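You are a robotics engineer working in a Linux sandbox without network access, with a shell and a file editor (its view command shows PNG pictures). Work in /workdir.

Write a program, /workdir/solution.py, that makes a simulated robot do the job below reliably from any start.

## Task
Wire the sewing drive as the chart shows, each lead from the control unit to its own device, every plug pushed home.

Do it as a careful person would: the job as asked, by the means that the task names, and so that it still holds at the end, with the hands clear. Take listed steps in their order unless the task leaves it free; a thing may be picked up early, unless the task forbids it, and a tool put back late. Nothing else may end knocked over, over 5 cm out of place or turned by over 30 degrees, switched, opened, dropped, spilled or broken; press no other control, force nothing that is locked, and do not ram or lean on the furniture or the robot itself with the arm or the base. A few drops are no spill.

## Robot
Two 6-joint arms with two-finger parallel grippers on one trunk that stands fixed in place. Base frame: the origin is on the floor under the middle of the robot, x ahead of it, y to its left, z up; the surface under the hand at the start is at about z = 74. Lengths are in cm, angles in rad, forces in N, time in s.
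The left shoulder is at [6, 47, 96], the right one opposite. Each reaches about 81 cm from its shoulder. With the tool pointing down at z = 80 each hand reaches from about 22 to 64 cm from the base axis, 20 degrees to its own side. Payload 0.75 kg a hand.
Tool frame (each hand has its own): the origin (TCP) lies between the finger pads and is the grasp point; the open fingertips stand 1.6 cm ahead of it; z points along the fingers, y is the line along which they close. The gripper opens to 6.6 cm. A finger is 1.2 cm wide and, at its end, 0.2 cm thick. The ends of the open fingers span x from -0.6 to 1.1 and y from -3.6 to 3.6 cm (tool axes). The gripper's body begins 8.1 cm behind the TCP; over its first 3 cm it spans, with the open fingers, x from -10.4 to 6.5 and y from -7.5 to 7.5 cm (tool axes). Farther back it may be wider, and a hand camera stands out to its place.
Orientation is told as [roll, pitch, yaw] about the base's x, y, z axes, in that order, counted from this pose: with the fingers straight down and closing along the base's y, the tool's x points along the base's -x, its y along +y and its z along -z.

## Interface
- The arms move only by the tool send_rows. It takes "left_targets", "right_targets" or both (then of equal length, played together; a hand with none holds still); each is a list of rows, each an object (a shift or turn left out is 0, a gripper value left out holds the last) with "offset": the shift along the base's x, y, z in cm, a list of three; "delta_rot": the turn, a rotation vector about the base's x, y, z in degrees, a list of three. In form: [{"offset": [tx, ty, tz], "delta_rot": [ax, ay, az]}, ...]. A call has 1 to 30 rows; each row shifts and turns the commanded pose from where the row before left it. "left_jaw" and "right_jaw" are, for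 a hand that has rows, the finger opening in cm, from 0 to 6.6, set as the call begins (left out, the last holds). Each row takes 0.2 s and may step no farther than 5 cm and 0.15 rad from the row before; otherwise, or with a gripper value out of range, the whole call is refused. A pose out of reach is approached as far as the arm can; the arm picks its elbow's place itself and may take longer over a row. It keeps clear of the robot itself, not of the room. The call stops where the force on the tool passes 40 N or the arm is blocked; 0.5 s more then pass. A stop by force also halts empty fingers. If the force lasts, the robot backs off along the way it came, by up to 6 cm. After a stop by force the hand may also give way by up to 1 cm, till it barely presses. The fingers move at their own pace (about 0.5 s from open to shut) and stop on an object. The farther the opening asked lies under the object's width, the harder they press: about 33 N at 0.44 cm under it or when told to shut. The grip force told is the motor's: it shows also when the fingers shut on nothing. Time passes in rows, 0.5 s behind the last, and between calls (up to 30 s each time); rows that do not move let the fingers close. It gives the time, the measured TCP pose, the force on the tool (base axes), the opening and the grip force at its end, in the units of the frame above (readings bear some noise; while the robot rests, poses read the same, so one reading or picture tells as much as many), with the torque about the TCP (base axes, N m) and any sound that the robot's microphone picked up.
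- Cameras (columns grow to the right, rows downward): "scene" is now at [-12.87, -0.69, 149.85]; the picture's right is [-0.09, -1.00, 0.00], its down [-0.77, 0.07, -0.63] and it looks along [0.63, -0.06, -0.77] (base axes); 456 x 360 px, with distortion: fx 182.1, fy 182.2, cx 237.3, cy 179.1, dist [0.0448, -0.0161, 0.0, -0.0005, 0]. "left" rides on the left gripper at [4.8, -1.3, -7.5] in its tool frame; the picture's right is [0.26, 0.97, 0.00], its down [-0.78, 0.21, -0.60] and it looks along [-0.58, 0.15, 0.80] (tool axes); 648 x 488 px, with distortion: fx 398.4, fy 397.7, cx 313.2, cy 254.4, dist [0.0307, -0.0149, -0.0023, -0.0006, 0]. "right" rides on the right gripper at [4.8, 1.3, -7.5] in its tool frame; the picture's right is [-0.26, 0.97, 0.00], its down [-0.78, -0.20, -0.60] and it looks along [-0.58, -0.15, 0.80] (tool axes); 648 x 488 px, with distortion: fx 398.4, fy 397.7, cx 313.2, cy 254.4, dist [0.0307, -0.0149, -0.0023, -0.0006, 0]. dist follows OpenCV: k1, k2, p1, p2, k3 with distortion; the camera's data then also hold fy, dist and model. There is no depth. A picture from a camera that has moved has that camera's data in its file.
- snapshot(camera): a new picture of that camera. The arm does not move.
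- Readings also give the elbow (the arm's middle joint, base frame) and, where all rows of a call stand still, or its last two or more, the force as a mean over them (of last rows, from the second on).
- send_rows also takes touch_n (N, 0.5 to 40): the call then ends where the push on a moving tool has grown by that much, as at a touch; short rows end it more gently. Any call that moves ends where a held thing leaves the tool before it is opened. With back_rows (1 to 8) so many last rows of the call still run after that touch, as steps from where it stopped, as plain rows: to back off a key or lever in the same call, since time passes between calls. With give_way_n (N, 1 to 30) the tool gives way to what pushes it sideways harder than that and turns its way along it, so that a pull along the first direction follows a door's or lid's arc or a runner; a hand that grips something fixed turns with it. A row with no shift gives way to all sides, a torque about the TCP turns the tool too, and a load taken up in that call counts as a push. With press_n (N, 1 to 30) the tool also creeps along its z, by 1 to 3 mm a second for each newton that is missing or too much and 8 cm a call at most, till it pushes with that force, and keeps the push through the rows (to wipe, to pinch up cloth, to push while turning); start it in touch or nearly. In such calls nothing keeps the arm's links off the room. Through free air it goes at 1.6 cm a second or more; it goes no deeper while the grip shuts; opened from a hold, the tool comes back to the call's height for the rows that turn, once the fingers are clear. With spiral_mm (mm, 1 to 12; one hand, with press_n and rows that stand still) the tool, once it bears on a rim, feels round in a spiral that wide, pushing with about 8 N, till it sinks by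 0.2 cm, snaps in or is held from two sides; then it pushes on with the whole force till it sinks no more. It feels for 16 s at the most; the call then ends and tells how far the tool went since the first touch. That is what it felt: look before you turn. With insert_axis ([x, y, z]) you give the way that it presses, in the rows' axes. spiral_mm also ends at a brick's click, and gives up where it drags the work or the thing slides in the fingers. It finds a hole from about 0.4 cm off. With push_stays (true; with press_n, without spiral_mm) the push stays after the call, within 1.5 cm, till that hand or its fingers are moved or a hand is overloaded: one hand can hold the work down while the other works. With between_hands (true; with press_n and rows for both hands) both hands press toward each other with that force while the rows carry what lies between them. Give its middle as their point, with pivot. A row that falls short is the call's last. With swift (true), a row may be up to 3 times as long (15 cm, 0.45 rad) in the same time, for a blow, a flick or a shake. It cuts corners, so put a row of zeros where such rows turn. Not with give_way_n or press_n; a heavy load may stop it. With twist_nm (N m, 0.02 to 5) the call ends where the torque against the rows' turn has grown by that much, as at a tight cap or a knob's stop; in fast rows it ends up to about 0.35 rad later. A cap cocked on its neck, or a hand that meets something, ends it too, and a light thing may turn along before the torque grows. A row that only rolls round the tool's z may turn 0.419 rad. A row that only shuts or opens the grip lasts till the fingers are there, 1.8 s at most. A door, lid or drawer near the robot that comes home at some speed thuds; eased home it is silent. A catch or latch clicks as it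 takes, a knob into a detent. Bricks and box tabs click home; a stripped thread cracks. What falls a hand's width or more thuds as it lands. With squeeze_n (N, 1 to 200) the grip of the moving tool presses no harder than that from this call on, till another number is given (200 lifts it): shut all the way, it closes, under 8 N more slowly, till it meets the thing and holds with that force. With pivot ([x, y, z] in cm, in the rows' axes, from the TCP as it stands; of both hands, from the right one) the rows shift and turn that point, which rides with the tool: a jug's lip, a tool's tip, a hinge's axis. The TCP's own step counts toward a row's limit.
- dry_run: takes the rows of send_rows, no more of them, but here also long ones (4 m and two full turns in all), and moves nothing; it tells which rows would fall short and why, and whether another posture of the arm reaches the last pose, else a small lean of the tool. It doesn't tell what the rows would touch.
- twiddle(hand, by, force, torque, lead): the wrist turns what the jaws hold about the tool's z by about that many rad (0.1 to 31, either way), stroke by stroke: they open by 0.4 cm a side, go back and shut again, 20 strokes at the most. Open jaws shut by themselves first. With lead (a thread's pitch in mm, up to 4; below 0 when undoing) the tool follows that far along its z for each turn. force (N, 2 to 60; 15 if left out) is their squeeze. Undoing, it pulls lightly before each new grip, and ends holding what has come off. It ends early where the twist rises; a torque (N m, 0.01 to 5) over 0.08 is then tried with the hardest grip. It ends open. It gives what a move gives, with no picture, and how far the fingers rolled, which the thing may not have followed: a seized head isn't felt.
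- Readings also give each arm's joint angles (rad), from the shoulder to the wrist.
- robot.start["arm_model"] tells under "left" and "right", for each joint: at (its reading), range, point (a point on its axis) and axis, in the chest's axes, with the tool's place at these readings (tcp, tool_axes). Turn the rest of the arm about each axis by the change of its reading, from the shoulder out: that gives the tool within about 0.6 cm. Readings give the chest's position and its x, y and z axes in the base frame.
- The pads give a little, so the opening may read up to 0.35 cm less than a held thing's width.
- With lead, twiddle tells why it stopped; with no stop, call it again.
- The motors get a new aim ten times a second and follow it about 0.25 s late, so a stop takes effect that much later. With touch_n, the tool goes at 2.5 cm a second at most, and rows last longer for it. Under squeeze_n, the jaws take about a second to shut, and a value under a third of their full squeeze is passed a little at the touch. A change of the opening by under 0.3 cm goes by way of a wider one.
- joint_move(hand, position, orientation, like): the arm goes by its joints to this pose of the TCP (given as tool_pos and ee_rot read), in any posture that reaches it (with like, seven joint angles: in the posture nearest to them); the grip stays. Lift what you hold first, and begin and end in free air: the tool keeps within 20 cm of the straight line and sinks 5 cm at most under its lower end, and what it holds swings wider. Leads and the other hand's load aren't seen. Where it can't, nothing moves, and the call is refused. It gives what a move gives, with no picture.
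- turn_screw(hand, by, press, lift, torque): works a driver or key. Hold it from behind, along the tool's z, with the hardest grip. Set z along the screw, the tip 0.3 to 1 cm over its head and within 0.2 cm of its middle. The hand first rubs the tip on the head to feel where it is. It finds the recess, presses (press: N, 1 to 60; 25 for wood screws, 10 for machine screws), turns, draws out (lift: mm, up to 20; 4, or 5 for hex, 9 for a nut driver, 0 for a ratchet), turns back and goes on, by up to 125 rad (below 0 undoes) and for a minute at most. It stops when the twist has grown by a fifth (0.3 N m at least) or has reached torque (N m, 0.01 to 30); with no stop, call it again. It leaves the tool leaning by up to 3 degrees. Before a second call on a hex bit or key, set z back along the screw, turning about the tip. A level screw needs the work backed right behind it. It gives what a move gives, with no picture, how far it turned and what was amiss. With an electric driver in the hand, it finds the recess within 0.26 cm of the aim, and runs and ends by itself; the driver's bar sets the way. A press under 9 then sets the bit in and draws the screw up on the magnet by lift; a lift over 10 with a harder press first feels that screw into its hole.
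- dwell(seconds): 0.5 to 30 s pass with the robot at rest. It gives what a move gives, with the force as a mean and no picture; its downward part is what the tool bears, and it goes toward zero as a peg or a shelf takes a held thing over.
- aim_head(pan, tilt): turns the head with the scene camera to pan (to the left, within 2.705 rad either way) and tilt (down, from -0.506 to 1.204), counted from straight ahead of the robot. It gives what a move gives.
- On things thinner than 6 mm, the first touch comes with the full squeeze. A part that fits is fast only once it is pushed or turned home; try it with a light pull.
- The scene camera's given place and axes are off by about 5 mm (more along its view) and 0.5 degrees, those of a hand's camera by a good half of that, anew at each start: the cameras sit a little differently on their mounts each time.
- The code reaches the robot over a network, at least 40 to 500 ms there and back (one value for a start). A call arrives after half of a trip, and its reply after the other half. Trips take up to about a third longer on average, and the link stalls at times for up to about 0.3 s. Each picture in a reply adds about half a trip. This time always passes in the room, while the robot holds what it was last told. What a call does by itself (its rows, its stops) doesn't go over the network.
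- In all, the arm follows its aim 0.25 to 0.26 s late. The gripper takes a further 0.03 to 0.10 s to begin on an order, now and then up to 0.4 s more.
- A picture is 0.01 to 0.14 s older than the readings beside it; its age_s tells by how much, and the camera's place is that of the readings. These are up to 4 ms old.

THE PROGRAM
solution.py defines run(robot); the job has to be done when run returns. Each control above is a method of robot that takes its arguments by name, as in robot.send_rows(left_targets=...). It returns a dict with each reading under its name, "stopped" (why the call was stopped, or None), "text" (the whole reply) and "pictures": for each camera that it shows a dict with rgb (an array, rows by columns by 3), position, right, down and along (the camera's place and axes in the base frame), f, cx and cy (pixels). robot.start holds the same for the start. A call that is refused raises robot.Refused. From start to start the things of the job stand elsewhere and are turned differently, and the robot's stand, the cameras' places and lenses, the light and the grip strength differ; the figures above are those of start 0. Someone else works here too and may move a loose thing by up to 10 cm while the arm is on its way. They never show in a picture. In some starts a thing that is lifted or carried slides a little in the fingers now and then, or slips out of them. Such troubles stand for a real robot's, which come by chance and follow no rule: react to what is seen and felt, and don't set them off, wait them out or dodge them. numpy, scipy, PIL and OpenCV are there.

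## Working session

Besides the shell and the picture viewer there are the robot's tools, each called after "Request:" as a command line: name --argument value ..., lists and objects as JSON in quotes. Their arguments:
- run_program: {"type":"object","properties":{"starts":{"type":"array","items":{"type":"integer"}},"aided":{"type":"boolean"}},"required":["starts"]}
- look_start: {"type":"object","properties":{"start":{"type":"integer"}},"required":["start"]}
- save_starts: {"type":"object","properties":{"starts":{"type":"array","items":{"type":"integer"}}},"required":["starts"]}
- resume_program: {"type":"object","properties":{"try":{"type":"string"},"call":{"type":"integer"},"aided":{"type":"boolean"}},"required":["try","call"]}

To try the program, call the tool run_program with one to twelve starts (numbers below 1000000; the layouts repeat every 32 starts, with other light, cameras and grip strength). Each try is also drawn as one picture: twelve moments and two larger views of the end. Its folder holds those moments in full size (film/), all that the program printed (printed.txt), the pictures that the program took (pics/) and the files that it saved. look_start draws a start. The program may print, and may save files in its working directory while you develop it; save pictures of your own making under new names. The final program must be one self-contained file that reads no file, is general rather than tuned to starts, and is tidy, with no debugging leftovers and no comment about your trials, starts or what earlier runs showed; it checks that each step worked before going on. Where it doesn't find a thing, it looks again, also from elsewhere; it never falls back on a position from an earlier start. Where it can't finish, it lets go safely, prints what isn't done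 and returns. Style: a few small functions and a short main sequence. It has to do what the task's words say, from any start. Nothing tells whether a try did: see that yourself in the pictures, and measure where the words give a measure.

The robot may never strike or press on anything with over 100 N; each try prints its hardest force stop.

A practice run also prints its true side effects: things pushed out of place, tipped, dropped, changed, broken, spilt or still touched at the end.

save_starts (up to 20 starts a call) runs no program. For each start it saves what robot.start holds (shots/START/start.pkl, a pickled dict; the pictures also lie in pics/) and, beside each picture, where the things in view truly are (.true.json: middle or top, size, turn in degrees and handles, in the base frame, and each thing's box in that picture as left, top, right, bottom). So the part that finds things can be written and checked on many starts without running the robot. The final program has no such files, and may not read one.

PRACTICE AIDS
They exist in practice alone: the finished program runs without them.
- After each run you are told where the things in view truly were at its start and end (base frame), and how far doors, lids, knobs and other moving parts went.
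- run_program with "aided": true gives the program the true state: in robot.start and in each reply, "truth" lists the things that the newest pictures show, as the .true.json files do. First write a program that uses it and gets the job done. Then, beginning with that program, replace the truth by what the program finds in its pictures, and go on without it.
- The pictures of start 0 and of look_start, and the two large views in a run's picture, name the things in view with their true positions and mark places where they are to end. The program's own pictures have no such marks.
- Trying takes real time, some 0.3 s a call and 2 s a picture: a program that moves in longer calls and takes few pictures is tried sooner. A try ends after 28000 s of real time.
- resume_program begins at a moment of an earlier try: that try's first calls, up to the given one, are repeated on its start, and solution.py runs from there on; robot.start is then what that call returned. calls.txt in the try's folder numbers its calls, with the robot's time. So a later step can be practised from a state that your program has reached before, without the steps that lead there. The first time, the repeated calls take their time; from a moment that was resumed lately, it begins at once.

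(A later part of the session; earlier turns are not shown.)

```bash
cd /workdir && cat src/g_work.py
```

```text
# ---------------------------------------------------------------- getting about and looking

# Poses for first looks at the drive, for the left arm: x, y, z and yaw, pitch, roll in degrees.
FIRST_LOOKS = [(-23, 12, 17, -28, 8, 0), (-25, 10, 21, -15, 20, 0), (-13, 13, 9, -25, 20, 0),
               (-16, 17, 14, 40, 10, 10), (-10, 30, 9, 0, 5, -10), (-16, 38, 16, -55, 0, 0)]
CHART_LOOKS = [(-20, 6, 22, -15, 35, 0), (-16, 14, 26, -35, 45, 0), (-24, 0, 28, 0, 40, 0)]


class Workplace:
    def __init__(self, robot):
        self.arms = [Arm(robot, name) for name in ("left", "right")]
        self.leads, self.parked = {}, set()
        self.table = Table(self.leads)
        self.planner = Planner(self.arms, self.table)
        self.chart_votes = np.zeros((len(CIRCUITS), len(COLOURS)))
        self.ajar = None   # a plug that sticks in its socket but is not home, and that socket
        self.doubted = []   # the sockets that have failed a closing check

    def travel(self, arm, goal, opening=None, load=NO_LOAD):
        """Takes the hand to goal, with the other hand out of the way."""
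        for other in self.arms:
            if other is not arm:
                self.park(other)
        self.parked.discard(arm)
        self.route(arm, goal, opening, load)

    def route(self, arm, goal, opening=None, load=NO_LOAD):
        """Goes up, across and down, by the first route that is clear."""
        start, routes = arm.tool(), []
        stride, lowest = (2.0, 11) if len(load) else (4.0, 8)
        width = arm.opening if opening is None else opening
        floor = min(0.8, *[clearance(T, width, self.leads, load) for T in (start, goal)]) - 0.15
        for back, righting, height in product((0, 5, 10), (0, 0.6), (lowest, lowest + 3, lowest + 8)):
            up, over = [nudged(T, np.r_[max(0, height - T[2, 3]) * Z, righting * np.cross(Z, T[:3, 2])]) for T in (start, goal)]
            away, back_in = [shifted(T, -min(back, max(0, T[0, 3] + 22)) * X) for T in (up, over)]
            stops = [start, up, away, back_in, over, goal]
            path = [T for leg in zip(stops, stops[1:], (2, stride, stride, stride, 1.5)) for T in arm.swing(*leg)]
            path = [T for T, before in zip(path, [start] + path) if np.abs(gap(T, before)).max() > 1e-3] or [goal]
            harm = max(floor - min(clearance(T, width, self.leads, load) for T in path), 0)
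            routes.append((harm + np.maximum(-0.1 - arm.room(np.array(path)), 0).sum(), path))
            if routes[-1][0] == 0:
                break
        note('      route', len(routes), min(r[0] for r in routes)) if len(routes) > 17 else None
        arm.follow(min(routes, key=lambda r: r[0])[1], opening=opening)

    def park(self, arm):
        if arm not in self.parked:
            self.route(arm, tool_pose((-22, arm.base()[1, 3] + 44 * arm.side, 22)))
            self.parked.add(arm)

    def look_at_drive(self, arm, x, y, z, yaw, pitch, roll):
        goal = tool_pose((x, y * arm.side, z), *np.radians([yaw * arm.side, pitch, roll * arm.side]))
        if not arm.sightings:
            goal[:3, 3] = min(x, -22), goal[1, 3], max(z, 17)
        while arm.room(goal) < 0.1 and abs(goal[1, 3]) < 45:
            goal = shifted(goal, (-0.5, 2 * arm.side, 0))
        self.travel(arm, goal)
        view = arm.look()
        if arm.sightings and view.shares and not self.chart_is_read():
            self.read_chart(view)

    def get_bearings(self, arm):
        """Calibrates an arm on the drive, and reads the chart on the way."""
        for look in FIRST_LOOKS * 2:
            if len(arm.sightings) < len(FIRST_LOOKS):
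                self.look_at_drive(arm, *look)
        if len(arm.sightings) < 3:
            raise Trouble(f"the {arm.name} camera does not find the drive")

    def read_chart(self, view):
        """Finds the chart, which stands loose, and counts the colours that its rows show."""
        sighting = locate_camera(CHART_EDGES, view, np.diag([3.1, 4, 0.3, 0.02, 0.02, 0.04]) ** 2)
        note('chart at', sighting and gap(sighting[0], view.camera) * [1, 1, 1, 57, 57, 57])
        if sighting and abs(sighting[0][2, 3] - view.camera[2, 3]) < 1:
            spots = [[(0, u + du, v + dv) for u, du, dv in product(CHART_PLUGS, (-0.6, 0, 0.6), (-0.3, 0.3))] for v in CHART_ROWS]
            pixels, shown = view.project(apply(CHART, spots), sighting[0])
            self.chart_votes += np.array([(view.sample(view.shares[c], pixels) * shown).sum(1) for c in COLOURS]).T

    def chart_is_read(self):
        return (self.chart_votes[linear_sum_assignment(-self.chart_votes)] > 3).sum() >= len(CIRCUITS) - 1

    def assign_leads(self):
        for arm, look in product(self.arms, CHART_LOOKS):
            if not self.chart_is_read():
                self.look_at_drive(arm, *look)
        if not self.chart_is_read():
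            raise Trouble("the chart cannot be read")
        rows, columns = linear_sum_assignment(-self.chart_votes)
        note('chart', self.chart_votes[rows, columns], [COLOURS[c] for c in columns])
        self.leads.update({COLOURS[c]: Lead(COLOURS[c], CIRCUITS[r]) for r, c in zip(rows, columns)})

    def look_down(self, place, height=18.0, yaw=0.0, rather=None):
        """A picture of a place from as steeply above as an arm can get; None if neither gets there."""
        def awkwardness(option):
            arm, pitch, aside = option
            return pitch + 0.04 * aside + 0.3 * (arm is not (rather or self.arms[int(place[1] < arm.base()[1, 3])]))

        for arm, pitch, aside in sorted(product(self.arms, np.radians([-22, -12, 0, 12]), (0, 4, 8, 14)), key=awkwardness):
            goal = tool_pose((0, 0, height), yaw, pitch)
            camera = goal @ arm.mount()
            ray = camera[:3, 2] - 0.12 * camera[:3, 1]
            goal = shifted(goal, np.r_[place[:2], 0] - camera[:3, 3] + ray * camera[2, 3] / ray[2] + aside * arm.side * Y)
            if arm.room(goal) > 0.03 and clearance(goal, OPEN, self.leads) > 1:
                self.travel(arm, goal, OPEN)
                return arm.look()
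        return None

    def look_at_table(self, place, height=18.0, yaw=0.0, rather=None):
        view = self.look_down(place, height, yaw, rather)
        if view:
            self.table.update(view)

    def search(self, leads, near):
        """Looks over the table, from near outward and then from closer, till these leads' plugs are accounted for."""
        middle = self.arms[0].base()[1, 3]
        high = [((-13, middle + y), 21, 0) for y in (-44, -27, -9, 9, 27, 44)]
        low = [((x, y), 13, yaw) for y in np.arange(-48, 49, 12) for x, yaw in ((-6, 0), (-20, 0.6 * np.sign(y)))]
        for stations in (high, low):
            for place, height, yaw in sorted(stations, key=lambda s: np.linalg.norm(np.subtract(s[0], near[:2]))):
                missing = [lead for lead in leads if len(self.table.loose(lead)) < len(lead.empty_sockets())]
                if any(stations is high or self.table.shows_cable(lead, place) for lead in missing):
                    self.look_at_table(place, height, yaw)

    def job_on_table(self):
        """The next job, for a plug and a spot that have been seen since anything was last moved."""
        searched = False
        for _ in range(10):
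            job = self.planner.next_job()
            if job is NO_JOB:
                if searched:
                    break
                self.table.plugs, searched = [], True
                self.search(self.planner.begun() or self.leads.values(), self.arms[0].tool()[:3, 3])
            elif not self.table.is_fresh(job.grasp.plug):
                plug = job.grasp.plug
                self.look_at_table(plug.pose[:3, 3], rather=job.grasp.arm)
                self.table.forget(plug)
                self.search([self.leads[plug.colour]], plug.pose[:3, 3])
            elif job.spot is not None and covered(self.table.seen, job.spot, (-2, 2), (0, 2)) < 8 and not searched:
                self.look_at_table(job.spot[:3, 3], rather=job.grasp.arm)
            else:
                break
        return job

    def choose_job(self):
        """First a plug that is ajar; a lead whose second plug can't be got at is begun afresh."""
        job, self.ajar = self.planner.job_in_socket(*self.ajar, False) if self.ajar else NO_JOB, None
        if job is not NO_JOB:
            return job
        job = self.job_on_table()
        for lead in self.planner.begun():
            if job.cost + 3 * lead.setbacks > HOPELESS:
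                y = lead.home.pop()
                afresh = self.planner.job_in_socket(Plug(lead.colour, home_pose(y), 1.0), y, True)
                if afresh is not NO_JOB:
                    return afresh
                lead.home.add(y)
        return job

    def inspect(self, lead, y, view, slack):
        """Notes whether a socket's plug is home within this slack, ajar or missing; in doubt it looks again."""
        home, shape, found = home_pose(y), lead.shape, []
        for yaw in (None, 0.0, 0.5 * np.sign(y + 0.1)):
            view = view if yaw is None else self.look_down((-3, y), 14, yaw)
            if view and view.project(apply(home, shape.body))[1].mean() > 0.5:
                seen = fit_plug(view, lead.colour, shape, home, (1.0, 0.08, 0.08, 0.3 if shape.round else 0.05, 0.05, 0.05),
                                [(-out, 0, 0, 0, 0, 0) for out in np.arange(0, shape.tip, 0.6)])
                note('home fit', lead.colour, y, seen.score, gap(seen.pose, home) * [1, 1, 1, 57, 57, 57], truth_gap(seen))
                if seen.score > 0.4 and np.linalg.norm(gap(seen.pose, home)[1:3]) < 0.5:
                    found.append(seen)
                    if np.mean([home[0, 3] - plug.pose[0, 3] for plug in found]) < (slack if len(found) > 1 else slack / 2):
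                        lead.home.add(y)
                        return view
                    if len(found) > 1:
                        break
        lead.home.discard(y)
        self.ajar = (found[-1], y) if found else None
        return view

    def all_still_home(self):
        view = None
        for y, lead in sorted((y, lead) for lead in self.leads.values() for y in lead.home):
            view = self.inspect(lead, y, view, 0.2 + 0.1 * self.doubted.count(y))
            if y not in lead.home:
                self.doubted.append(y)
                return False
        return True

    def undone(self):
        return [f"the {lead.colour} lead is not in the {lead.place_name(y)}"
                for lead in self.leads.values() for y in lead.empty_sockets()]


# ---------------------------------------------------------------- handling a plug

SLIDES = [(x, 0, z, 0, pitch, 0) for x, z, pitch in
          [(0.6, 0, 0), (-0.6, 0, 0), (0, -0.5, 0), (0, 0.5, 0), (0, 0, 0.3), (0, 0, -0.3), (-1.2, 0, 0), (1.2, 0, 0)]]
# Shifts along y and z with which a socket is tried.
AIMS = [(0, 0), (0, 0), (0, 0.17), (0, -0.17), (0.17, 0), (-0.17, 0)]


class Errand:
    """One job under way. hold is the tool's pose in the frame of the plug between the fingers."""

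    def __init__(self, place, job):
        self.place, self.job, self.arm = place, job, job.grasp.arm
        self.lead = place.leads[job.grasp.plug.colour]
        self.colour, self.shape = self.lead.colour, self.lead.shape
        self.hold = job.grasp.hold
        self.sideways = on_its_side(job.grasp.plug.pose, self.shape)
        self.plugged = job.grasp.plug.pose[2, 3] > SOCKET_Z - 0.7   # whether the plug's tip is in a socket
        self.lifted = self.snapped = False
        self.spots = []   # where plugs were laid down

    def perform(self):
        job = self.job
        self.pick_up()
        if self.plugged:
            self.check_hold()
            if job.spot is None and self.drive(home_pose(job.socket), 1):
                return self.let_go()
            self.pull_out(home_pose(job.socket))
        else:
            self.draw_out()
        self.lifted = True
        if job.socket is None:
            return self.put_down(job.spot)
        if job.spot is not None:
            self.hoist()
        way = job.grasp.plain and not self.sideways and way_into(self.arm, self.lead, job.socket, self.hold, self.place.leads, 0.0)
        self.seat(way[1]) if way else self.put_down()

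    def plug(self):
        return self.arm.tool() @ inverse(self.hold)

    def sight_plug(self):
        """The plug under the open fingers, seen from close by."""
        view, plug, slides = self.arm.look(), self.job.grasp.plug, [(0,) * 6] + SLIDES[:2]
        seen = fit_plug(view, self.colour, self.shape, plug.pose, (0.4, 0.4, 0.12, 0.08, 0.05, 0.15), slides)
        if seen.score < 0.6:   # a cable may prop it up or hold it on its edge
            propped = fit_plug(view, self.colour, self.shape, shifted(plug.pose, 0.25 * Z), (0.6, 0.6, 0.4, 0.5, 0.2, 0.25),
                               slides + ([] if self.shape.round else [(0, 0, 0, roll, 0, 0) for roll in (-0.75, 0.75)]))
            note('propped', seen.score, propped.score)
            seen = propped if propped.score > seen.score + 0.1 else seen
        note('hover fit', seen.score, gap(seen.pose, plug.pose) * [1, 1, 1, 57, 57, 57], truth_gap(seen))
        if seen.score < 0.35:
            raise Trouble(f"the {self.colour} plug is no longer where it was seen")
        if is_reversed(view, seen):
            self.place.table.trust(Plug(self.colour, seen.pose @ pose(axes=turn(np.pi * Z)), 1.0))
            raise Trouble(f"the {self.colour} plug points the other way")
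        return seen.pose

    def pick_up(self):
        arm, grasp, shape = self.arm, self.job.grasp, self.shape
        self.place.travel(arm, shifted(upright(grasp.plug.pose) @ self.hold, 2.8 * Z), grasp.opening)
        frame = upright(self.sight_plug())
        frame[2, 3] = max(standing(grasp.plug.pose, shape)[1], frame[2, 3] - 0.15)
        goal = frame @ self.hold
        arm.go(shifted(goal, 1.3 * Z))
        arm.glide(shifted(goal, 1.3 * Z), goal, 0.45)
        note('down', gap(arm.tool(), goal) * [1, 1, 1, 57, 57, 57])
        arm.grip(0)
        note('width', arm.opening)
        on_body = abs(grasp.along) < BODY_END
        if not any(-0.4 < arm.opening - 2 * size < 0.15 for size in ((shape.half_width, shape.half_height) if on_body else (THIN,))):
            raise Trouble(f"the fingers did not close on the {self.colour} plug alone")
        if on_body and not shape.round:
            self.sideways = arm.opening < shape.half_width + shape.half_height
        reached = inverse(frame) @ arm.tool()
        self.hold = nudged(reached, -gap(reached, self.hold) * [0, 1, 0, 1, 0, 1])

    def draw_out(self):
        """Slides the plug back from under a cable that crosses it."""
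        arm, length = self.arm, BODY_END + self.shape.tip - self.job.grasp.along + 2.5
        for distance in (length, length - 2) if self.job.grasp.crossed else ():
            goal = shifted(arm.tool(), 0.4 * Z - distance * self.plug()[:3, 0])
            if arm.room(goal) > -0.02 and clearance(goal, arm.opening, self.place.leads) > 0.2:
                return arm.go(goal, 0.8)

    def check_hold(self):
        """Sees how the plug sits between the fingers now."""
        view, expected = self.arm.look(), self.plug()
        seen = fit_plug(view, self.colour, self.shape, expected, (0.15, 0.06, 0.1, 0.02, 0.05, 0.02))
        if seen.score < 0.7 or apart(seen.pose, expected) > 0.25:
            slid = fit_plug(view, self.colour, self.shape, expected, (0.8, 0.06, 0.6, 0.02, 0.3, 0.02), [(0,) * 6] + SLIDES)
            seen = slid if slid.score > seen.score + 0.05 else seen
        note('hold fit', view.located, seen.score, gap(inverse(expected) @ seen.pose, np.eye(4)) * [1, 1, 1, 57, 57, 57], truth_gap(seen), self.arm.opening)
        if seen.score < 0.3 or is_reversed(view, seen):
            raise Trouble(f"the {self.colour} plug is not seen between the fingers as it should be")
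        self.hold = inverse(seen.pose) @ self.arm.tool()

    def check_grip(self):
        if not self.arm.holds():
            raise Trouble(f"the {self.colour} plug has slipped out of the fingers")

    def carry(self, tool):
        self.place.travel(self.arm, tool, load=apply(inverse(self.hold), np.concatenate(whole(self.shape))))
        self.check_grip()

    def hoist(self):
        """Lifts the whole lead out from among the others and lays its other plug down on top of them."""
        arm, spot, here = self.arm, self.job.spot, self.plug()[:3, 3]
        here[0] = np.clip(here[0], -17, -11)
        for start in np.linspace(here, spot[:3, 3], 6):
            way = way_to_hoist(arm, self.shape, self.hold, self.sideways, start, spot)
            if arm.room(way).min() > 0.05:
                break
        self.place.table.lose(self.lead)
        note('hoist', [brief(T) + ' pitch %d' % np.degrees(np.arccos(-T[2, 2])) for T in way], arm.room(way))
        self.carry(way[0])
        note(peek('up', self))
        for tool in way[1:]:
            arm.ease(tool)
            self.check_grip()
        note(peek('on', self))
        self.place.table.plugs.append(Plug(self.colour, spot, 0.0))
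        self.spots.append(spot)

    def let_go(self):
        """Opens just enough, then draws the fingers away along themselves and upward."""
        arm, opening = self.arm, min(OPEN, max(self.arm.opening, 1.3) + 1.0)
        for _ in range(3):
            arm.grip(opening)
            if arm.opening > opening - 0.25:
                break
        tool = arm.tool()
        arm.go(shifted(tool, 1.5 * Z - 3 * tool[:3, 2]), 1.0)

    def put_down(self, spot=None):
        grasp, lean = self.job.grasp, self.lead.lean * self.sideways
        if spot is None or self.sideways != on_its_side(grasp.plug.pose, self.shape):
            spot = self.place.planner.refuge(grasp, lean, self.plug() if spot is None else spot)
        note('put down', brief(spot), lean)
        goal = way_down(spot, grasp.hold, lean)
        self.carry(shifted(goal, 1.5 * Z))
        self.arm.go(goal, 0.8)
        self.let_go()
        self.lead.lean *= -1 if lean else 1
        self.spots.append(spot)

    def seat(self, roll):
        """Brings the plug to its socket and pushes it home."""
        def before(distance):
            return shifted(home, -(self.shape.tip + distance) * X) @ self.hold

        arm, y = self.arm, self.job.socket
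        home = home_pose(y, roll)
        self.carry(shifted(before(4.5), 3 * Z))
        self.check_hold()
        for dy, dz in AIMS:
            if not way_into(arm, self.lead, y, self.hold, self.place.leads, 0.0, [roll]):
                raise Trouble(f"the {self.colour} plug sits too awkwardly in the fingers")
            home = shifted(home_pose(y, roll), (0, dy, dz))
            arm.go(before(4.2))
            arm.go(before(2.2), 0.7)
            self.check_hold()
            arm.follow([before(1.7)], learning=0.7)
            arm.glide(before(1.7), before(0.5), 0.3)
            arm.glide(before(0.5), before(0.14), 0.18)
            note('at rim', gap(arm.tool(), before(0.14)) * [1, 1, 1, 57, 57, 57], 'room', arm.room(arm.tool()), arm.force)
            self.plugged = True
            if self.drive(home, 1):
                return self.let_go()
            self.pull_out(home)
        raise Trouble(f"the {self.colour} plug does not go into the {self.lead.place_name(y)}")

    def drive(self, home, way):
        """Pushes the plug in (way 1) or pulls it out (way -1), harder only while it rests; true once it has snapped in.

        A snap that comes with a stop does not count, since the robot then backs off with the plug.
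        """
        arm, force, stops, off = self.arm, 2.0, 0, gap(self.plug(), home)
        for _ in range(60):
            depth = off[0] + self.shape.tip
            aim = nudged(home, off * np.r_[1, [0.5 * (depth > 0.5)] * 5])
            stopped = arm.push(shifted(aim, way * (0.08 + 0.25 * ramp(force, 6, 2)) * X) @ self.hold, way * force)
            moved, off = way * (self.plug()[0, 3] - aim[0, 3]), gap(self.plug(), home)
            note('  push' if way > 0 else '  pull', force, off * [1, 1, 1, 57, 57, 57], arm.force, stopped and 'stopped', 'snap' in arm.reply['text'])
            force = max(2.0, force + (-3 if stopped else np.clip(2.5 - 25 * moved, -3, 2.5)))
            stops += bool(stopped)
            self.snapped = way > 0 and not stopped and "snap" in arm.reply["text"]
            through = off[0] > 0.6 if way > 0 else off[0] < -self.shape.tip - 0.2
            if self.snapped or through or stops > 3 or force > (26 if depth > 0.2 else 11) or np.hypot(*off[1:3]) > 0.7:
                break
        arm.relax()
        return self.snapped

    def pull_out(self, home):
        self.check_hold()
        self.drive(home, -1)
        if self.plug()[0, 3] - home[0, 3] > 0.4 - self.shape.tip:
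            raise Trouble(f"the {self.colour} plug does not come out of its socket")
        self.arm.go(shifted(home, -(self.shape.tip + 2) * X) @ self.hold, 0.7)
        self.plugged = False

    def give_up(self):
        """Lays down what the hand may still hold, and lifts the hand away."""
        for _ in range(2):
            self.arm.relax()
            if self.arm.holds() and self.lifted and not self.plugged:
                try:
                    return self.put_down()
                except Trouble as trouble:
                    print(trouble)
        self.let_go()


# ---------------------------------------------------------------- the job

def carry_out(place, job):
    errand, table, plug = Errand(place, job), place.table, job.grasp.plug
    note('JOB', errand.arm.name, plug.colour, 'cost %.1f grasp %.1f' % (job.cost, job.grasp.cost), job.grasp.along, 'pitch %d' % np.degrees(job.grasp.pitch), 'back' * job.grasp.posture[2], 'lean %.1f' % job.grasp.posture[3], 'crossed' * int(job.grasp.crossed), 'side' * int(errand.sideways), 'from', brief(plug.pose), 'spot', job.spot is not None and brief(job.spot), 'to', job.socket)
    table.forget(plug)
    table.disturb()
    try:
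        errand.perform()
    except Trouble as trouble:
        print(trouble)
        note('TROUBLE', trouble)
        place.planner.failed.append(job.grasp)
        errand.give_up()
    if errand.lifted:
        table.cables[plug.colour][:] = False
    if errand.plugged:
        place.inspect(errand.lead, job.socket, errand.arm.look(), 0.35 if errand.snapped else -np.inf)
    seated = job.socket in errand.lead.home
    errand.lead.setbacks = 0 if seated else errand.lead.setbacks + 1
    place.planner.in_hand = errand.lead if errand.lifted else None
    note('HOME', plug.colour, job.socket, peek('done', errand)) if seated else None
    if errand.lead.empty_sockets() and not place.ajar:
        for near in errand.spots[::-1] or [errand.arm.tool()]:
            place.look_at_table(near[:3, 3])
        place.search([errand.lead], near[:3, 3])


def wire_all(place):
    for _ in range(45):
        try:
            if not place.undone() and place.all_still_home():
                return
            job = place.choose_job()
            if job is NO_JOB:
                return
            carry_out(place, job)
        except Trouble as trouble:
            print(trouble)
            note('TROUBLE outside', trouble)


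def run(robot):
    cv2.setNumThreads(1)
    place = Workplace(robot)
    try:
        for arm in place.arms:
            place.get_bearings(arm)
        place.assign_leads()
        place.search(place.leads.values(), place.arms[1].tool()[:3, 3])
        wire_all(place)
        for arm in place.arms:
            place.park(arm)
    except Trouble as trouble:
        print(trouble)
    note(peek('end', None))
    print("\n".join(place.undone()) or ("all plugs are home" if place.leads else "nothing is wired"))
```

```bash
cd /workdir && cat src/c_view.py src/ce_plugs.py
```

```text
# ---------------------------------------------------------------- pictures

def slopes_of(image):
    return np.stack([cv2.Sobel(image, -1, 1, 0), cv2.Sobel(image, -1, 0, 1)], -1) / 8


class View:
    """A hand camera's picture with the camera's pose and the part that the fingers hide."""

    def __init__(self, picture, camera, mount, opening, margin=4):
        self.rgb, self.camera, self.mount, self.opening = picture["rgb"], camera, mount, opening
        self.f = picture["f"]
        self.focal = np.array([self.f, picture.get("fy", self.f)])
        self.centre = np.array([picture["cx"], picture["cy"]])
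        self.dist = picture.get("dist", np.zeros(5))
        self.hidden = np.zeros(self.rgb.shape[:2], np.float32)
        for side in (1, -1):
            for part in FINGER:
                self.hide(apply(inverse(mount), (part + opening / 2 * Y) * [1, side, 1]), margin)
        grey = cv2.cvtColor(self.rgb, cv2.COLOR_RGB2GRAY).astype(np.float32)
        sharp, level = cv2.GaussianBlur(grey, (0, 0), 0.9), cv2.GaussianBlur(grey, (0, 0), 2.5) + 25
        self.slopes = np.dstack([slopes_of(sharp), level])

    def pixels(self, seen):
        """Pixels of points given in the camera's frame."""
        flat = np.clip(seen[..., :2] / np.maximum(seen[..., 2:], 0.3), -1.6, 1.6)
        x, y = flat[..., 0], flat[..., 1]
        k1, k2, p1, p2, k3 = self.dist
        r2 = np.minimum(x * x + y * y, 1.5)
        grow = 1 + r2 * (k1 + r2 * (k2 + r2 * k3))
        bent = np.stack([x * grow + 2 * p1 * x * y + p2 * (r2 + 2 * x * x),
                         y * grow + p1 * (r2 + 2 * y * y) + 2 * p2 * x * y], -1)
        return bent * self.focal + self.centre

    def hide(self, corners, margin):
        """Marks as hidden the convex body with these corners (camera frame)."""
        points = np.concatenate([(s * corners[:, None] + (1 - s) * corners).reshape(-1, 3) for s in (0, 0.2, 0.5)])
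        points = points[(points[:, 2] > 0.8) & (np.abs(points[:, :2]).max(1) < 1.6 * points[:, 2])]
        if len(points):
            hull = cv2.convexHull(self.pixels(points).round().astype(np.int32))
            cv2.fillConvexPoly(self.hidden, hull, 1)
            cv2.polylines(self.hidden, [hull], True, 1, 2 * margin)

    @staticmethod
    def sample(image, pixels, outside=0):
        grid = pixels.astype(np.float32).reshape(len(pixels), -1, 2)
        values = cv2.remap(image, grid, None, cv2.INTER_LINEAR, borderValue=(outside,) * 4)
        return values.reshape(pixels.shape[:-1] + image.shape[2:])

    def project(self, points, camera=None):
        """The pixels at which these places of the bench appear, and whether they are in sight."""
        seen = apply(inverse(self.camera if camera is None else camera), points)
        pixels = np.where(seen[..., 2:] > 2, self.pixels(seen), -9)
        return pixels, self.sample(self.hidden, pixels, 1) < 0.01

    def edges_in_picture(self, edges, camera):
        """Each edge point in the camera's frame, its pixel, and the picture's normal there."""
        axes = camera[:3, :3]
        seen = apply(inverse(camera), edges[:, :3])
        at = self.pixels(seen)
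        normal = unit(self.pixels(seen + 0.02 * edges[:, 3:6] @ axes) - at)[:, ::-1] * [1, -1]
        side = ((self.pixels(seen + 0.02 * edges[:, 6:9] @ axes) - at) * normal).sum(1)
        return seen, at, normal * np.sign(side)[:, None]


def fit_edges(view, camera, edges_from, slopes, expected, stiffness, gates):
    """Moves the camera's pose till a model's edges lie on the picture's.

    slopes holds the x and y slopes of an image and the level that they are measured against.
    The pose is drawn toward the expected one. Returns the pose, the information that the
    picture gives on it, and how well each edge point was matched.
    """
    for gate in gates:
        edges = edges_from(camera)
        if len(edges) < 8:
            return camera, np.zeros((6, 6)), np.zeros(1)
        seen, at, normal = view.edges_in_picture(edges, camera)
        offsets = np.arange(-2 * gate - 2, 2 * gate + 2.1, 0.5)
        probes = at[:, None] + offsets[:, None] * normal[:, None]
        gx, gy, level = np.moveaxis(view.sample(slopes, probes), -1, 0)
        across, along = gx * normal[:, :1] + gy * normal[:, 1:], gx * normal[:, 1:] - gy * normal[:, :1]
        strength = np.sqrt(np.clip((across / (level + 1e-3) - 0.006) / 0.04, 0, 1))
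        strength *= (np.abs(along) < 0.5 * across) & (view.sample(view.hidden, probes, 1) < 0.5)
        strength = strength[:, 1:-1] * (across[:, 1:-1] >= across[:, :-2]) * (across[:, 1:-1] > across[:, 2:])
        i, j = np.arange(len(at)), (strength * np.exp(-0.5 * (offsets[1:-1] / gate) ** 2)).argmax(1)
        before, top, after = across[i, j], across[i, j + 1], across[i, j + 2]
        off = offsets[j + 1] + 0.25 * np.clip((after - before) / np.maximum(2 * top - before - after, 1e-6), -1, 1)

        axes, depth = camera[:3, :3], seen[:, 2:]
        pull = view.f / depth * np.c_[normal, -(normal * seen[:, :2] / depth).sum(1)] @ axes.T
        J = np.c_[-pull, np.cross(pull, seen @ axes.T)]
        slack = np.hypot(0.4, edges[:, 9] * view.f / depth[:, 0])
        step, astray = np.zeros(6), gap(camera, expected)
        for _ in range(4):
            trust = strength[i, j] / (1 + ((off - J @ step) / np.maximum(gate / 2, slack)) ** 2) ** 2
            weight = trust / (2 * np.maximum(slack, gate / 3)) ** 2
            information = J.T @ (J * weight[:, None])
            step = np.linalg.solve(information + stiffness, J.T @ (weight * off) - stiffness @ astray)
        camera = nudged(camera, step)
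    return camera, information, strength[i, j] * np.exp(-0.5 * ((off - J @ step) / (slack + 0.3)) ** 2)


def behind_boxes(points, eye):
    ray = eye - points + 1e-9
    hidden = np.zeros(points.shape[:-1], bool)
    for b in BOXES:
        near = (np.array([0, b.y - b.half_width - 0.3, 0]) - points) / ray
        far = (np.array([BOX_DEPTH + 0.5, b.y + b.half_width + 0.3, b.height + 0.4]) - points) / ray
        hidden |= np.minimum(near, far).max(-1) < np.maximum(near, far).min(-1)
    return hidden & (points[..., 0] > 1)


def in_view(model, view, camera):
    edges = model[view.project(model[:, :3], camera)[1]]
    return edges[~behind_boxes(edges[:, :3], camera[:3, 3])]


def search_model(model, view, cameras, reach):
    """Tries these camera poses, each swung by up to reach pixels; returns the best matches."""
    gx, gy, level = np.moveaxis(view.slopes, -1, 0)
    strength = np.sqrt(np.clip((np.hypot(gx, gy) / level - 0.008) / 0.05, 0, 1)) * (1 - view.hidden)
    direction, k, layers = np.arctan2(gy, gx), reach // 4, []
    for angle in np.arange(16) * np.pi / 8:
        layer = cv2.dilate(strength * (np.cos(direction - angle) > 0.93), np.ones((5, 5), np.uint8))
        layer = cv2.GaussianBlur(layer, (0, 0), 2)[::4, ::4]
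        layers.append(np.pad(layer - cv2.blur(layer, (15, 15)), k + 1))
    windows = np.lib.stride_tricks.sliding_window_view(np.array(layers), (2 * k + 1, 2 * k + 1), axis=(1, 2))
    found = []
    for camera in cameras:
        edges = model[~behind_boxes(model[:, :3], camera[:3, 3])]
        seen, at, normal = view.edges_in_picture(edges, camera)
        inside = (seen[:, 2] > 2) & (at > 0).all(1) & (at < np.array(view.hidden.shape[::-1]) - 4).all(1)
        if inside.sum() < 20:
            continue
        layer = np.round(np.arctan2(normal[inside, 1], normal[inside, 0]) * 8 / np.pi).astype(int) % 16
        column, row = np.round(at[inside] / 4).astype(int).T + 1
        score = windows[layer, row, column].sum(0)
        middle = np.median(at[inside], axis=0) - view.centre
        swing = 4 * (np.array(np.unravel_index(score.argmax(), score.shape))[::-1] - k)
        rays = unit(np.array([[*(middle + swing), view.f], [*middle, view.f]]))
        found.append((score.max(), camera @ pose(axes=turn(np.cross(*rays)))))
    return [camera for _, camera in sorted(found, key=lambda f: -f[0])[:5]]


def locate_camera(model, view, spread):
    """The camera's true pose from a model's edges in its picture, or None.

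    spread is the covariance of the pose that the view was given.
    """
    shift, swing = np.sqrt(np.diag(spread)[:3]), np.sqrt(np.diag(spread)[3:].max())
    starts = [view.camera]
    if shift.max() > 0.15 or swing > 0.008:
        steps = [np.arange(-round(s / 2), round(s / 2) + 1) * 4.0 for s in shift[:2]]
        rolls = np.arange(-round(swing * 40), round(swing * 40) + 1) * 0.06
        depths = (-1, 0, 1) if 0.4 < shift.max() < 3 else (0,)
        trials = [shifted(view.camera, (x, y, 0)) @ pose(d * Z, turn(roll * Z))
                  for x in steps[0] for y in steps[1] for d in depths for roll in rolls]
        starts += search_model(model, view, trials, int(np.clip(1500 * swing + 40 * shift.max(), 24, 96)))
    stiffness = np.linalg.inv(4 * spread + np.diag([0.1] * 3 + [0.004] * 3) ** 2)
    fits = [fit_edges(view, start, lambda c: in_view(model, view, c), view.slopes, view.camera, stiffness,
                      (8, 6, 4, 3, 2, 1.5, 1.2, 1.2)) for start in starts]
    camera, information, match = max(fits, key=lambda fit: fit[2].sum())
    points, share = (150, 0.65) if shift.max() > 3 else (30, 0.5) if len(starts) > 1 else (13, 0.5)
    return (camera, information) if match.sum() > points and match.mean() > share else None


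# ---------------------------------------------------------------- plugs

COLOURS = ("yellow", "red", "green", "blue", "white")
# A plug's frame lies in the middle of its body, x toward its tip.
BODY_END = 1.5
Shape = namedtuple("Shape", "half_width half_height tip round body")
Plug = namedtuple("Plug", "colour pose score")


def rod(*rings, sides=8):
    """Corners of a body along x; each ring is its place and its half width across the flats."""
    angles = (np.arange(sides) + 0.5) * 2 * np.pi / sides
    return np.array([(x, r * np.cos(a), r * np.sin(a)) for x, flats in rings
                     for r in [flats / np.cos(np.pi / sides)] for a in angles])


def rounded_block(half, radius):
    corners = np.array(list(product((-1, 1), repeat=3))) * (np.array(half) - radius)
    bulges = radius * unit(np.array([d for d in product((-1.0, 0.0, 1.0), repeat=3) if any(d)]))
    points = (corners[:, None] + bulges).reshape(-1, 3)
    return points[ConvexHull(points).vertices]


ROUND_BODY = rod((-1.49, 0.7), (-1.45, 0.74), (1.45, 0.74), (1.49, 0.7))
FLAT_BODY = rounded_block((1.495, 0.993, 0.7), 0.2)
BOOT = rod((-BODY_END, 0.425), (-2.47, 0.285), sides=16)
SHAPES = {"jack": Shape(0.75, 0.75, 3.0, True, ROUND_BODY), "barrel": Shape(0.75, 0.75, 0.95, True, ROUND_BODY),
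          "flat": Shape(1.0, 0.7, 0.9, False, FLAT_BODY), "square": Shape(1.0, 0.7, 1.3, False, FLAT_BODY)}

CELL = 0.15
TABLE_CORNER = np.array([TABLE_EDGE_X - 6, -75.0])
TABLE_GRID = np.dstack([*np.meshgrid(np.arange(TABLE_CORNER[0], 6, CELL), np.arange(TABLE_CORNER[1], 75, CELL),
                                     indexing="ij")])
TABLE_GRID = np.dstack([TABLE_GRID, np.full(TABLE_GRID.shape[:2], 0.6)])


def wood_colour(view):
    """The table's colour in this picture, or None where too little of it shows."""
    grid = TABLE_GRID[::6, ::6]
    pixels, shown = view.project(grid)
    colours = view.sample(view.rgb, pixels)[shown & (grid[..., 0] < -1)].astype(float)
    red, green, blue = colours.T
    colours = colours[(red > 1.1 * green) & (red < 1.6 * green) & (blue > 0.4 * green) & (blue < 0.85 * green)]
    return np.median(colours, axis=0) if len(colours) > 100 else None


def colour_shares(rgb, wood):
    """How surely each pixel has each lead's colour, judged against the table's colour."""
    red, green, blue = np.moveaxis((cv2.GaussianBlur(rgb.astype(np.float32), (0, 0), 0.8) + 3) / np.float32(wood + 3), -1, 0)
    u, v = np.log(red / green), np.log(blue / green)
    lit = ramp(np.maximum(np.maximum(red, green), 0.7 * blue), 0.22, 0.32)
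    return {"yellow": lit * ramp(-v, 0.22, 0.42) * ramp(np.abs(u + 0.04), 0.3, 0.2),
            "red": lit * ramp(u, 0.16, 0.34),
            "green": lit * ramp(-u - 0.66 * v, 0.18, 0.34) * ramp(-u, 0.2, 0.35),
            "blue": lit * ramp(v, 0.52, 0.66),
            "white": ramp(v, 0.17, 0.28) * ramp(v, 0.62, 0.52) * ramp(np.abs(u + 0.66 * v), 0.2, 0.12)
            * ramp(blue, 0.9, 1.2)}


def shadow(corners, eye):
    """The outline that a convex body covers on the table's grid, seen from eye."""
    flat = eye[:2] + (corners[:, :2] - eye[:2]) * (eye[2] - TABLE_GRID[0, 0, 2]) / (eye[2] - corners[:, 2:])
    return cv2.convexHull(flat.astype(np.float32))[:, 0]


def plug_template(shape, lying, eye, half=26):
    """Weights round a plug that lies like this: positive on it, negative next to it."""
    def mask(corners):
        image = np.zeros((2 * half + 1, 2 * half + 1), np.uint8)
        outline_ = (shadow(apply(lying, corners), eye) - lying[:2, 3]) / CELL + half
        return cv2.fillConvexPoly(image, np.round(16 * outline_[:, ::-1]).astype(np.int32), 1, shift=4)
    body, boot = mask(shape.body * 0.95), mask(BOOT * [1, 0.8, 0.8])
    cable = mask(rod((-2.4, 0.3), (-3.4, 0.6)))
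    ring = cv2.dilate(body | boot, cv2.getStructuringElement(cv2.MORPH_ELLIPSE, (7, 7)))
    weights = np.where(body, 1, np.where(boot, 2, -1.0 * ring * (1 - cable))).astype(np.float32)
    return weights / np.abs(weights).sum()


def match_plug(signal, cell, shape, eye, reach=10, half=26):
    """The best way for a plug to lie near this cell of the table's grid, and its score."""
    patch = cv2.getRectSubPix(signal, (2 * (reach + half) + 1,) * 2, (float(cell[1]), float(cell[0])))
    postures = [(0, shape.half_height, 0)] + ([] if shape.round else [(np.pi / 2, shape.half_width, 0.06)])
    best = (-1, None)
    for (roll, height, doubt), yaw in product(postures, np.arange(36) * np.pi / 18):
        lying = pose(TABLE_GRID[cell] * [1, 1, 0] + height * Z, turn(yaw * Z) @ turn(roll * X))
        scores = cv2.matchTemplate(patch, plug_template(shape, lying, eye, half), cv2.TM_CCORR) - doubt
        if scores.max() > best[0]:
            off = CELL * (np.array(np.unravel_index(scores.argmax(), scores.shape)) - reach)
            best = (scores.max(), shifted(lying, (*off, 0)))
    return best


def detect_plugs(share, known, colour, shape, eye):
    """Plugs in one colour's share of the table's grid."""
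    signal = ((2 * share - 1) * known).astype(np.float32)
    thickness = cv2.distanceTransform(cv2.morphologyEx((signal > 0).astype(np.uint8), cv2.MORPH_CLOSE, np.ones((2, 2))),
                                      cv2.DIST_L2, 5) * CELL
    thickness[thickness > 2] = 0
    plugs = []
    for _ in range(6):
        cell = np.unravel_index(thickness.argmax(), thickness.shape)
        if thickness[cell] < 0.5:
            break
        score, lying = match_plug(signal, cell, shape, eye)
        cv2.circle(thickness, (int(cell[1]), int(cell[0])), 7, 0, -1)
        if score > 0.45 and all(np.linalg.norm(lying[:3, 3] - p.pose[:3, 3]) > 1.3 for p in plugs):
            plugs.append(Plug(colour, lying, score))
            covered = np.round((shadow(apply(lying, shape.body), eye) - TABLE_CORNER) / CELL).astype(np.int32)[:, ::-1]
            cv2.fillConvexPoly(thickness, covered, 0)
            cv2.fillConvexPoly(signal, covered, 0)
    return plugs


def silhouette(corners, eye):
    """Edge points round a convex body as seen from eye."""
    ahead = unit(corners.mean(0) - eye)
    across = unit(np.cross(ahead, np.eye(3)[np.abs(ahead).argmin()]))
    rays = corners - eye
    flat = np.c_[rays @ across, rays @ np.cross(ahead, across)] / (rays @ ahead)[:, None]
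    rim = corners[cv2.convexHull(np.float32(1000 * flat), returnPoints=False)[:, 0]]
    sides = np.roll(rim, 1, axis=0) - rim
    counts = (np.linalg.norm(sides, axis=1) / 0.1).astype(int)
    side = np.repeat(np.arange(len(rim)), counts)
    share = (np.arange(len(side)) - (np.cumsum(counts) - counts)[side] + 0.5) / counts[side]
    places = rim[side] + share[:, None] * sides[side]
    return np.c_[places, unit(sides[side]), unit(corners.mean(0) - places), np.full(len(side), 0.01)]


def behind(planes, points, eye):
    """Whether the ray from eye to each point meets the convex body with these faces."""
    start, speed = planes[:, :3] @ eye + planes[:, 3], (points - eye) @ planes[:, :3].T
    meets = -start / np.where(np.abs(speed) < 1e-9, 1e-9, speed)
    return np.where(speed < 0, meets, 0).max(1) < np.minimum(np.where(speed >= 0, meets, 9).min(1), 0.995)


def plug_edges(view, shape, camera):
    """A plug's outline in its own frame, less what the fingers hide."""
    eye = camera[:3, 3]
    body, boot = silhouette(shape.body, eye), silhouette(BOOT, eye)
    body = body[~behind(BOOT_FACES, eye + 2 * (body[:, :3] - eye), eye)]
    boot = boot[~behind(ConvexHull(1.05 * shape.body).equations, eye + 2 * (boot[:, :3] - eye), eye) & (np.abs(boot[:, 3]) > 0.5)]
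    edges = np.r_[body, boot]
    in_tool = view.mount @ inverse(camera)
    for side, faces in product((1, -1), FINGER_FACES):
        points = apply(in_tool, np.r_[[eye], edges[:, :3]]) * [1, side, 1] - (view.opening / 2 + 0.08) * Y
        edges = edges[~behind(faces, points[1:], points[0])]
    return edges


BOOT_FACES = ConvexHull(rod((-BODY_END, 0.5), (-4, 0.4))).equations
FINGER_FACES = [ConvexHull(part).equations for part in FINGER]


def fit_plug(view, colour, shape, expected, spread, tries=((0,) * 6,)):
    """The plug's pose on the bench from its outline, with the share of that outline that was seen.

    spread tells how far the pose may be off and tries where else to start, both in the plug's axes.
    """
    inward = slopes_of(cv2.GaussianBlur(view.shares[colour], (0, 0), 2))
    contrast = np.sqrt((slopes_of(cv2.GaussianBlur(view.rgb.astype(np.float32), (0, 0), 0.9)) ** 2).sum((2, 3)))
    steepness = np.hypot(inward[..., 0], inward[..., 1])
    slopes = np.dstack([inward * (contrast * ramp(steepness, 0.03, 0.08) / (steepness + 1e-6))[..., None], view.slopes[..., 2]])
    camera = inverse(expected) @ view.camera
    lever = np.eye(6)
    lever[:3, 3:] = np.cross(np.eye(3), camera[:3, 3]).T
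    stiffness = np.linalg.inv(lever @ np.diag(np.square(spread)) @ lever.T)
    bare = copy(view)
    bare.hidden = np.zeros_like(view.hidden)
    pixel = view.f / np.linalg.norm(camera[:3, 3])
    gates = [max(1.2, pixel * g) for g in (0.3, 0.2, 0.14, 0.1, 0.06, 0.04, 0.03, 0.03)]
    fits = [fit_edges(bare, inverse(nudged(np.eye(4), np.array(start, float))) @ camera, lambda c: plug_edges(view, shape, c),
                      slopes, camera, stiffness, gates) for start in tries]
    camera, _, match = max(fits, key=lambda fit: fit[2].sum() * fit[2].mean())
    return Plug(colour, view.camera @ inverse(camera), match.mean())


def is_reversed(view, plug):
    """Whether the lead's colour goes on beyond the end taken for the tip rather than the one taken for the boot."""
    beyond = np.linspace(2.0, 2.9, 10)[:, None] * X
    boot, tip = [view.sample(view.shares[plug.colour], view.project(apply(plug.pose, way * beyond))[0]).mean() for way in (-1, 1)]
    note('      ends', boot, tip)
    return tip > boot + 0.4
```

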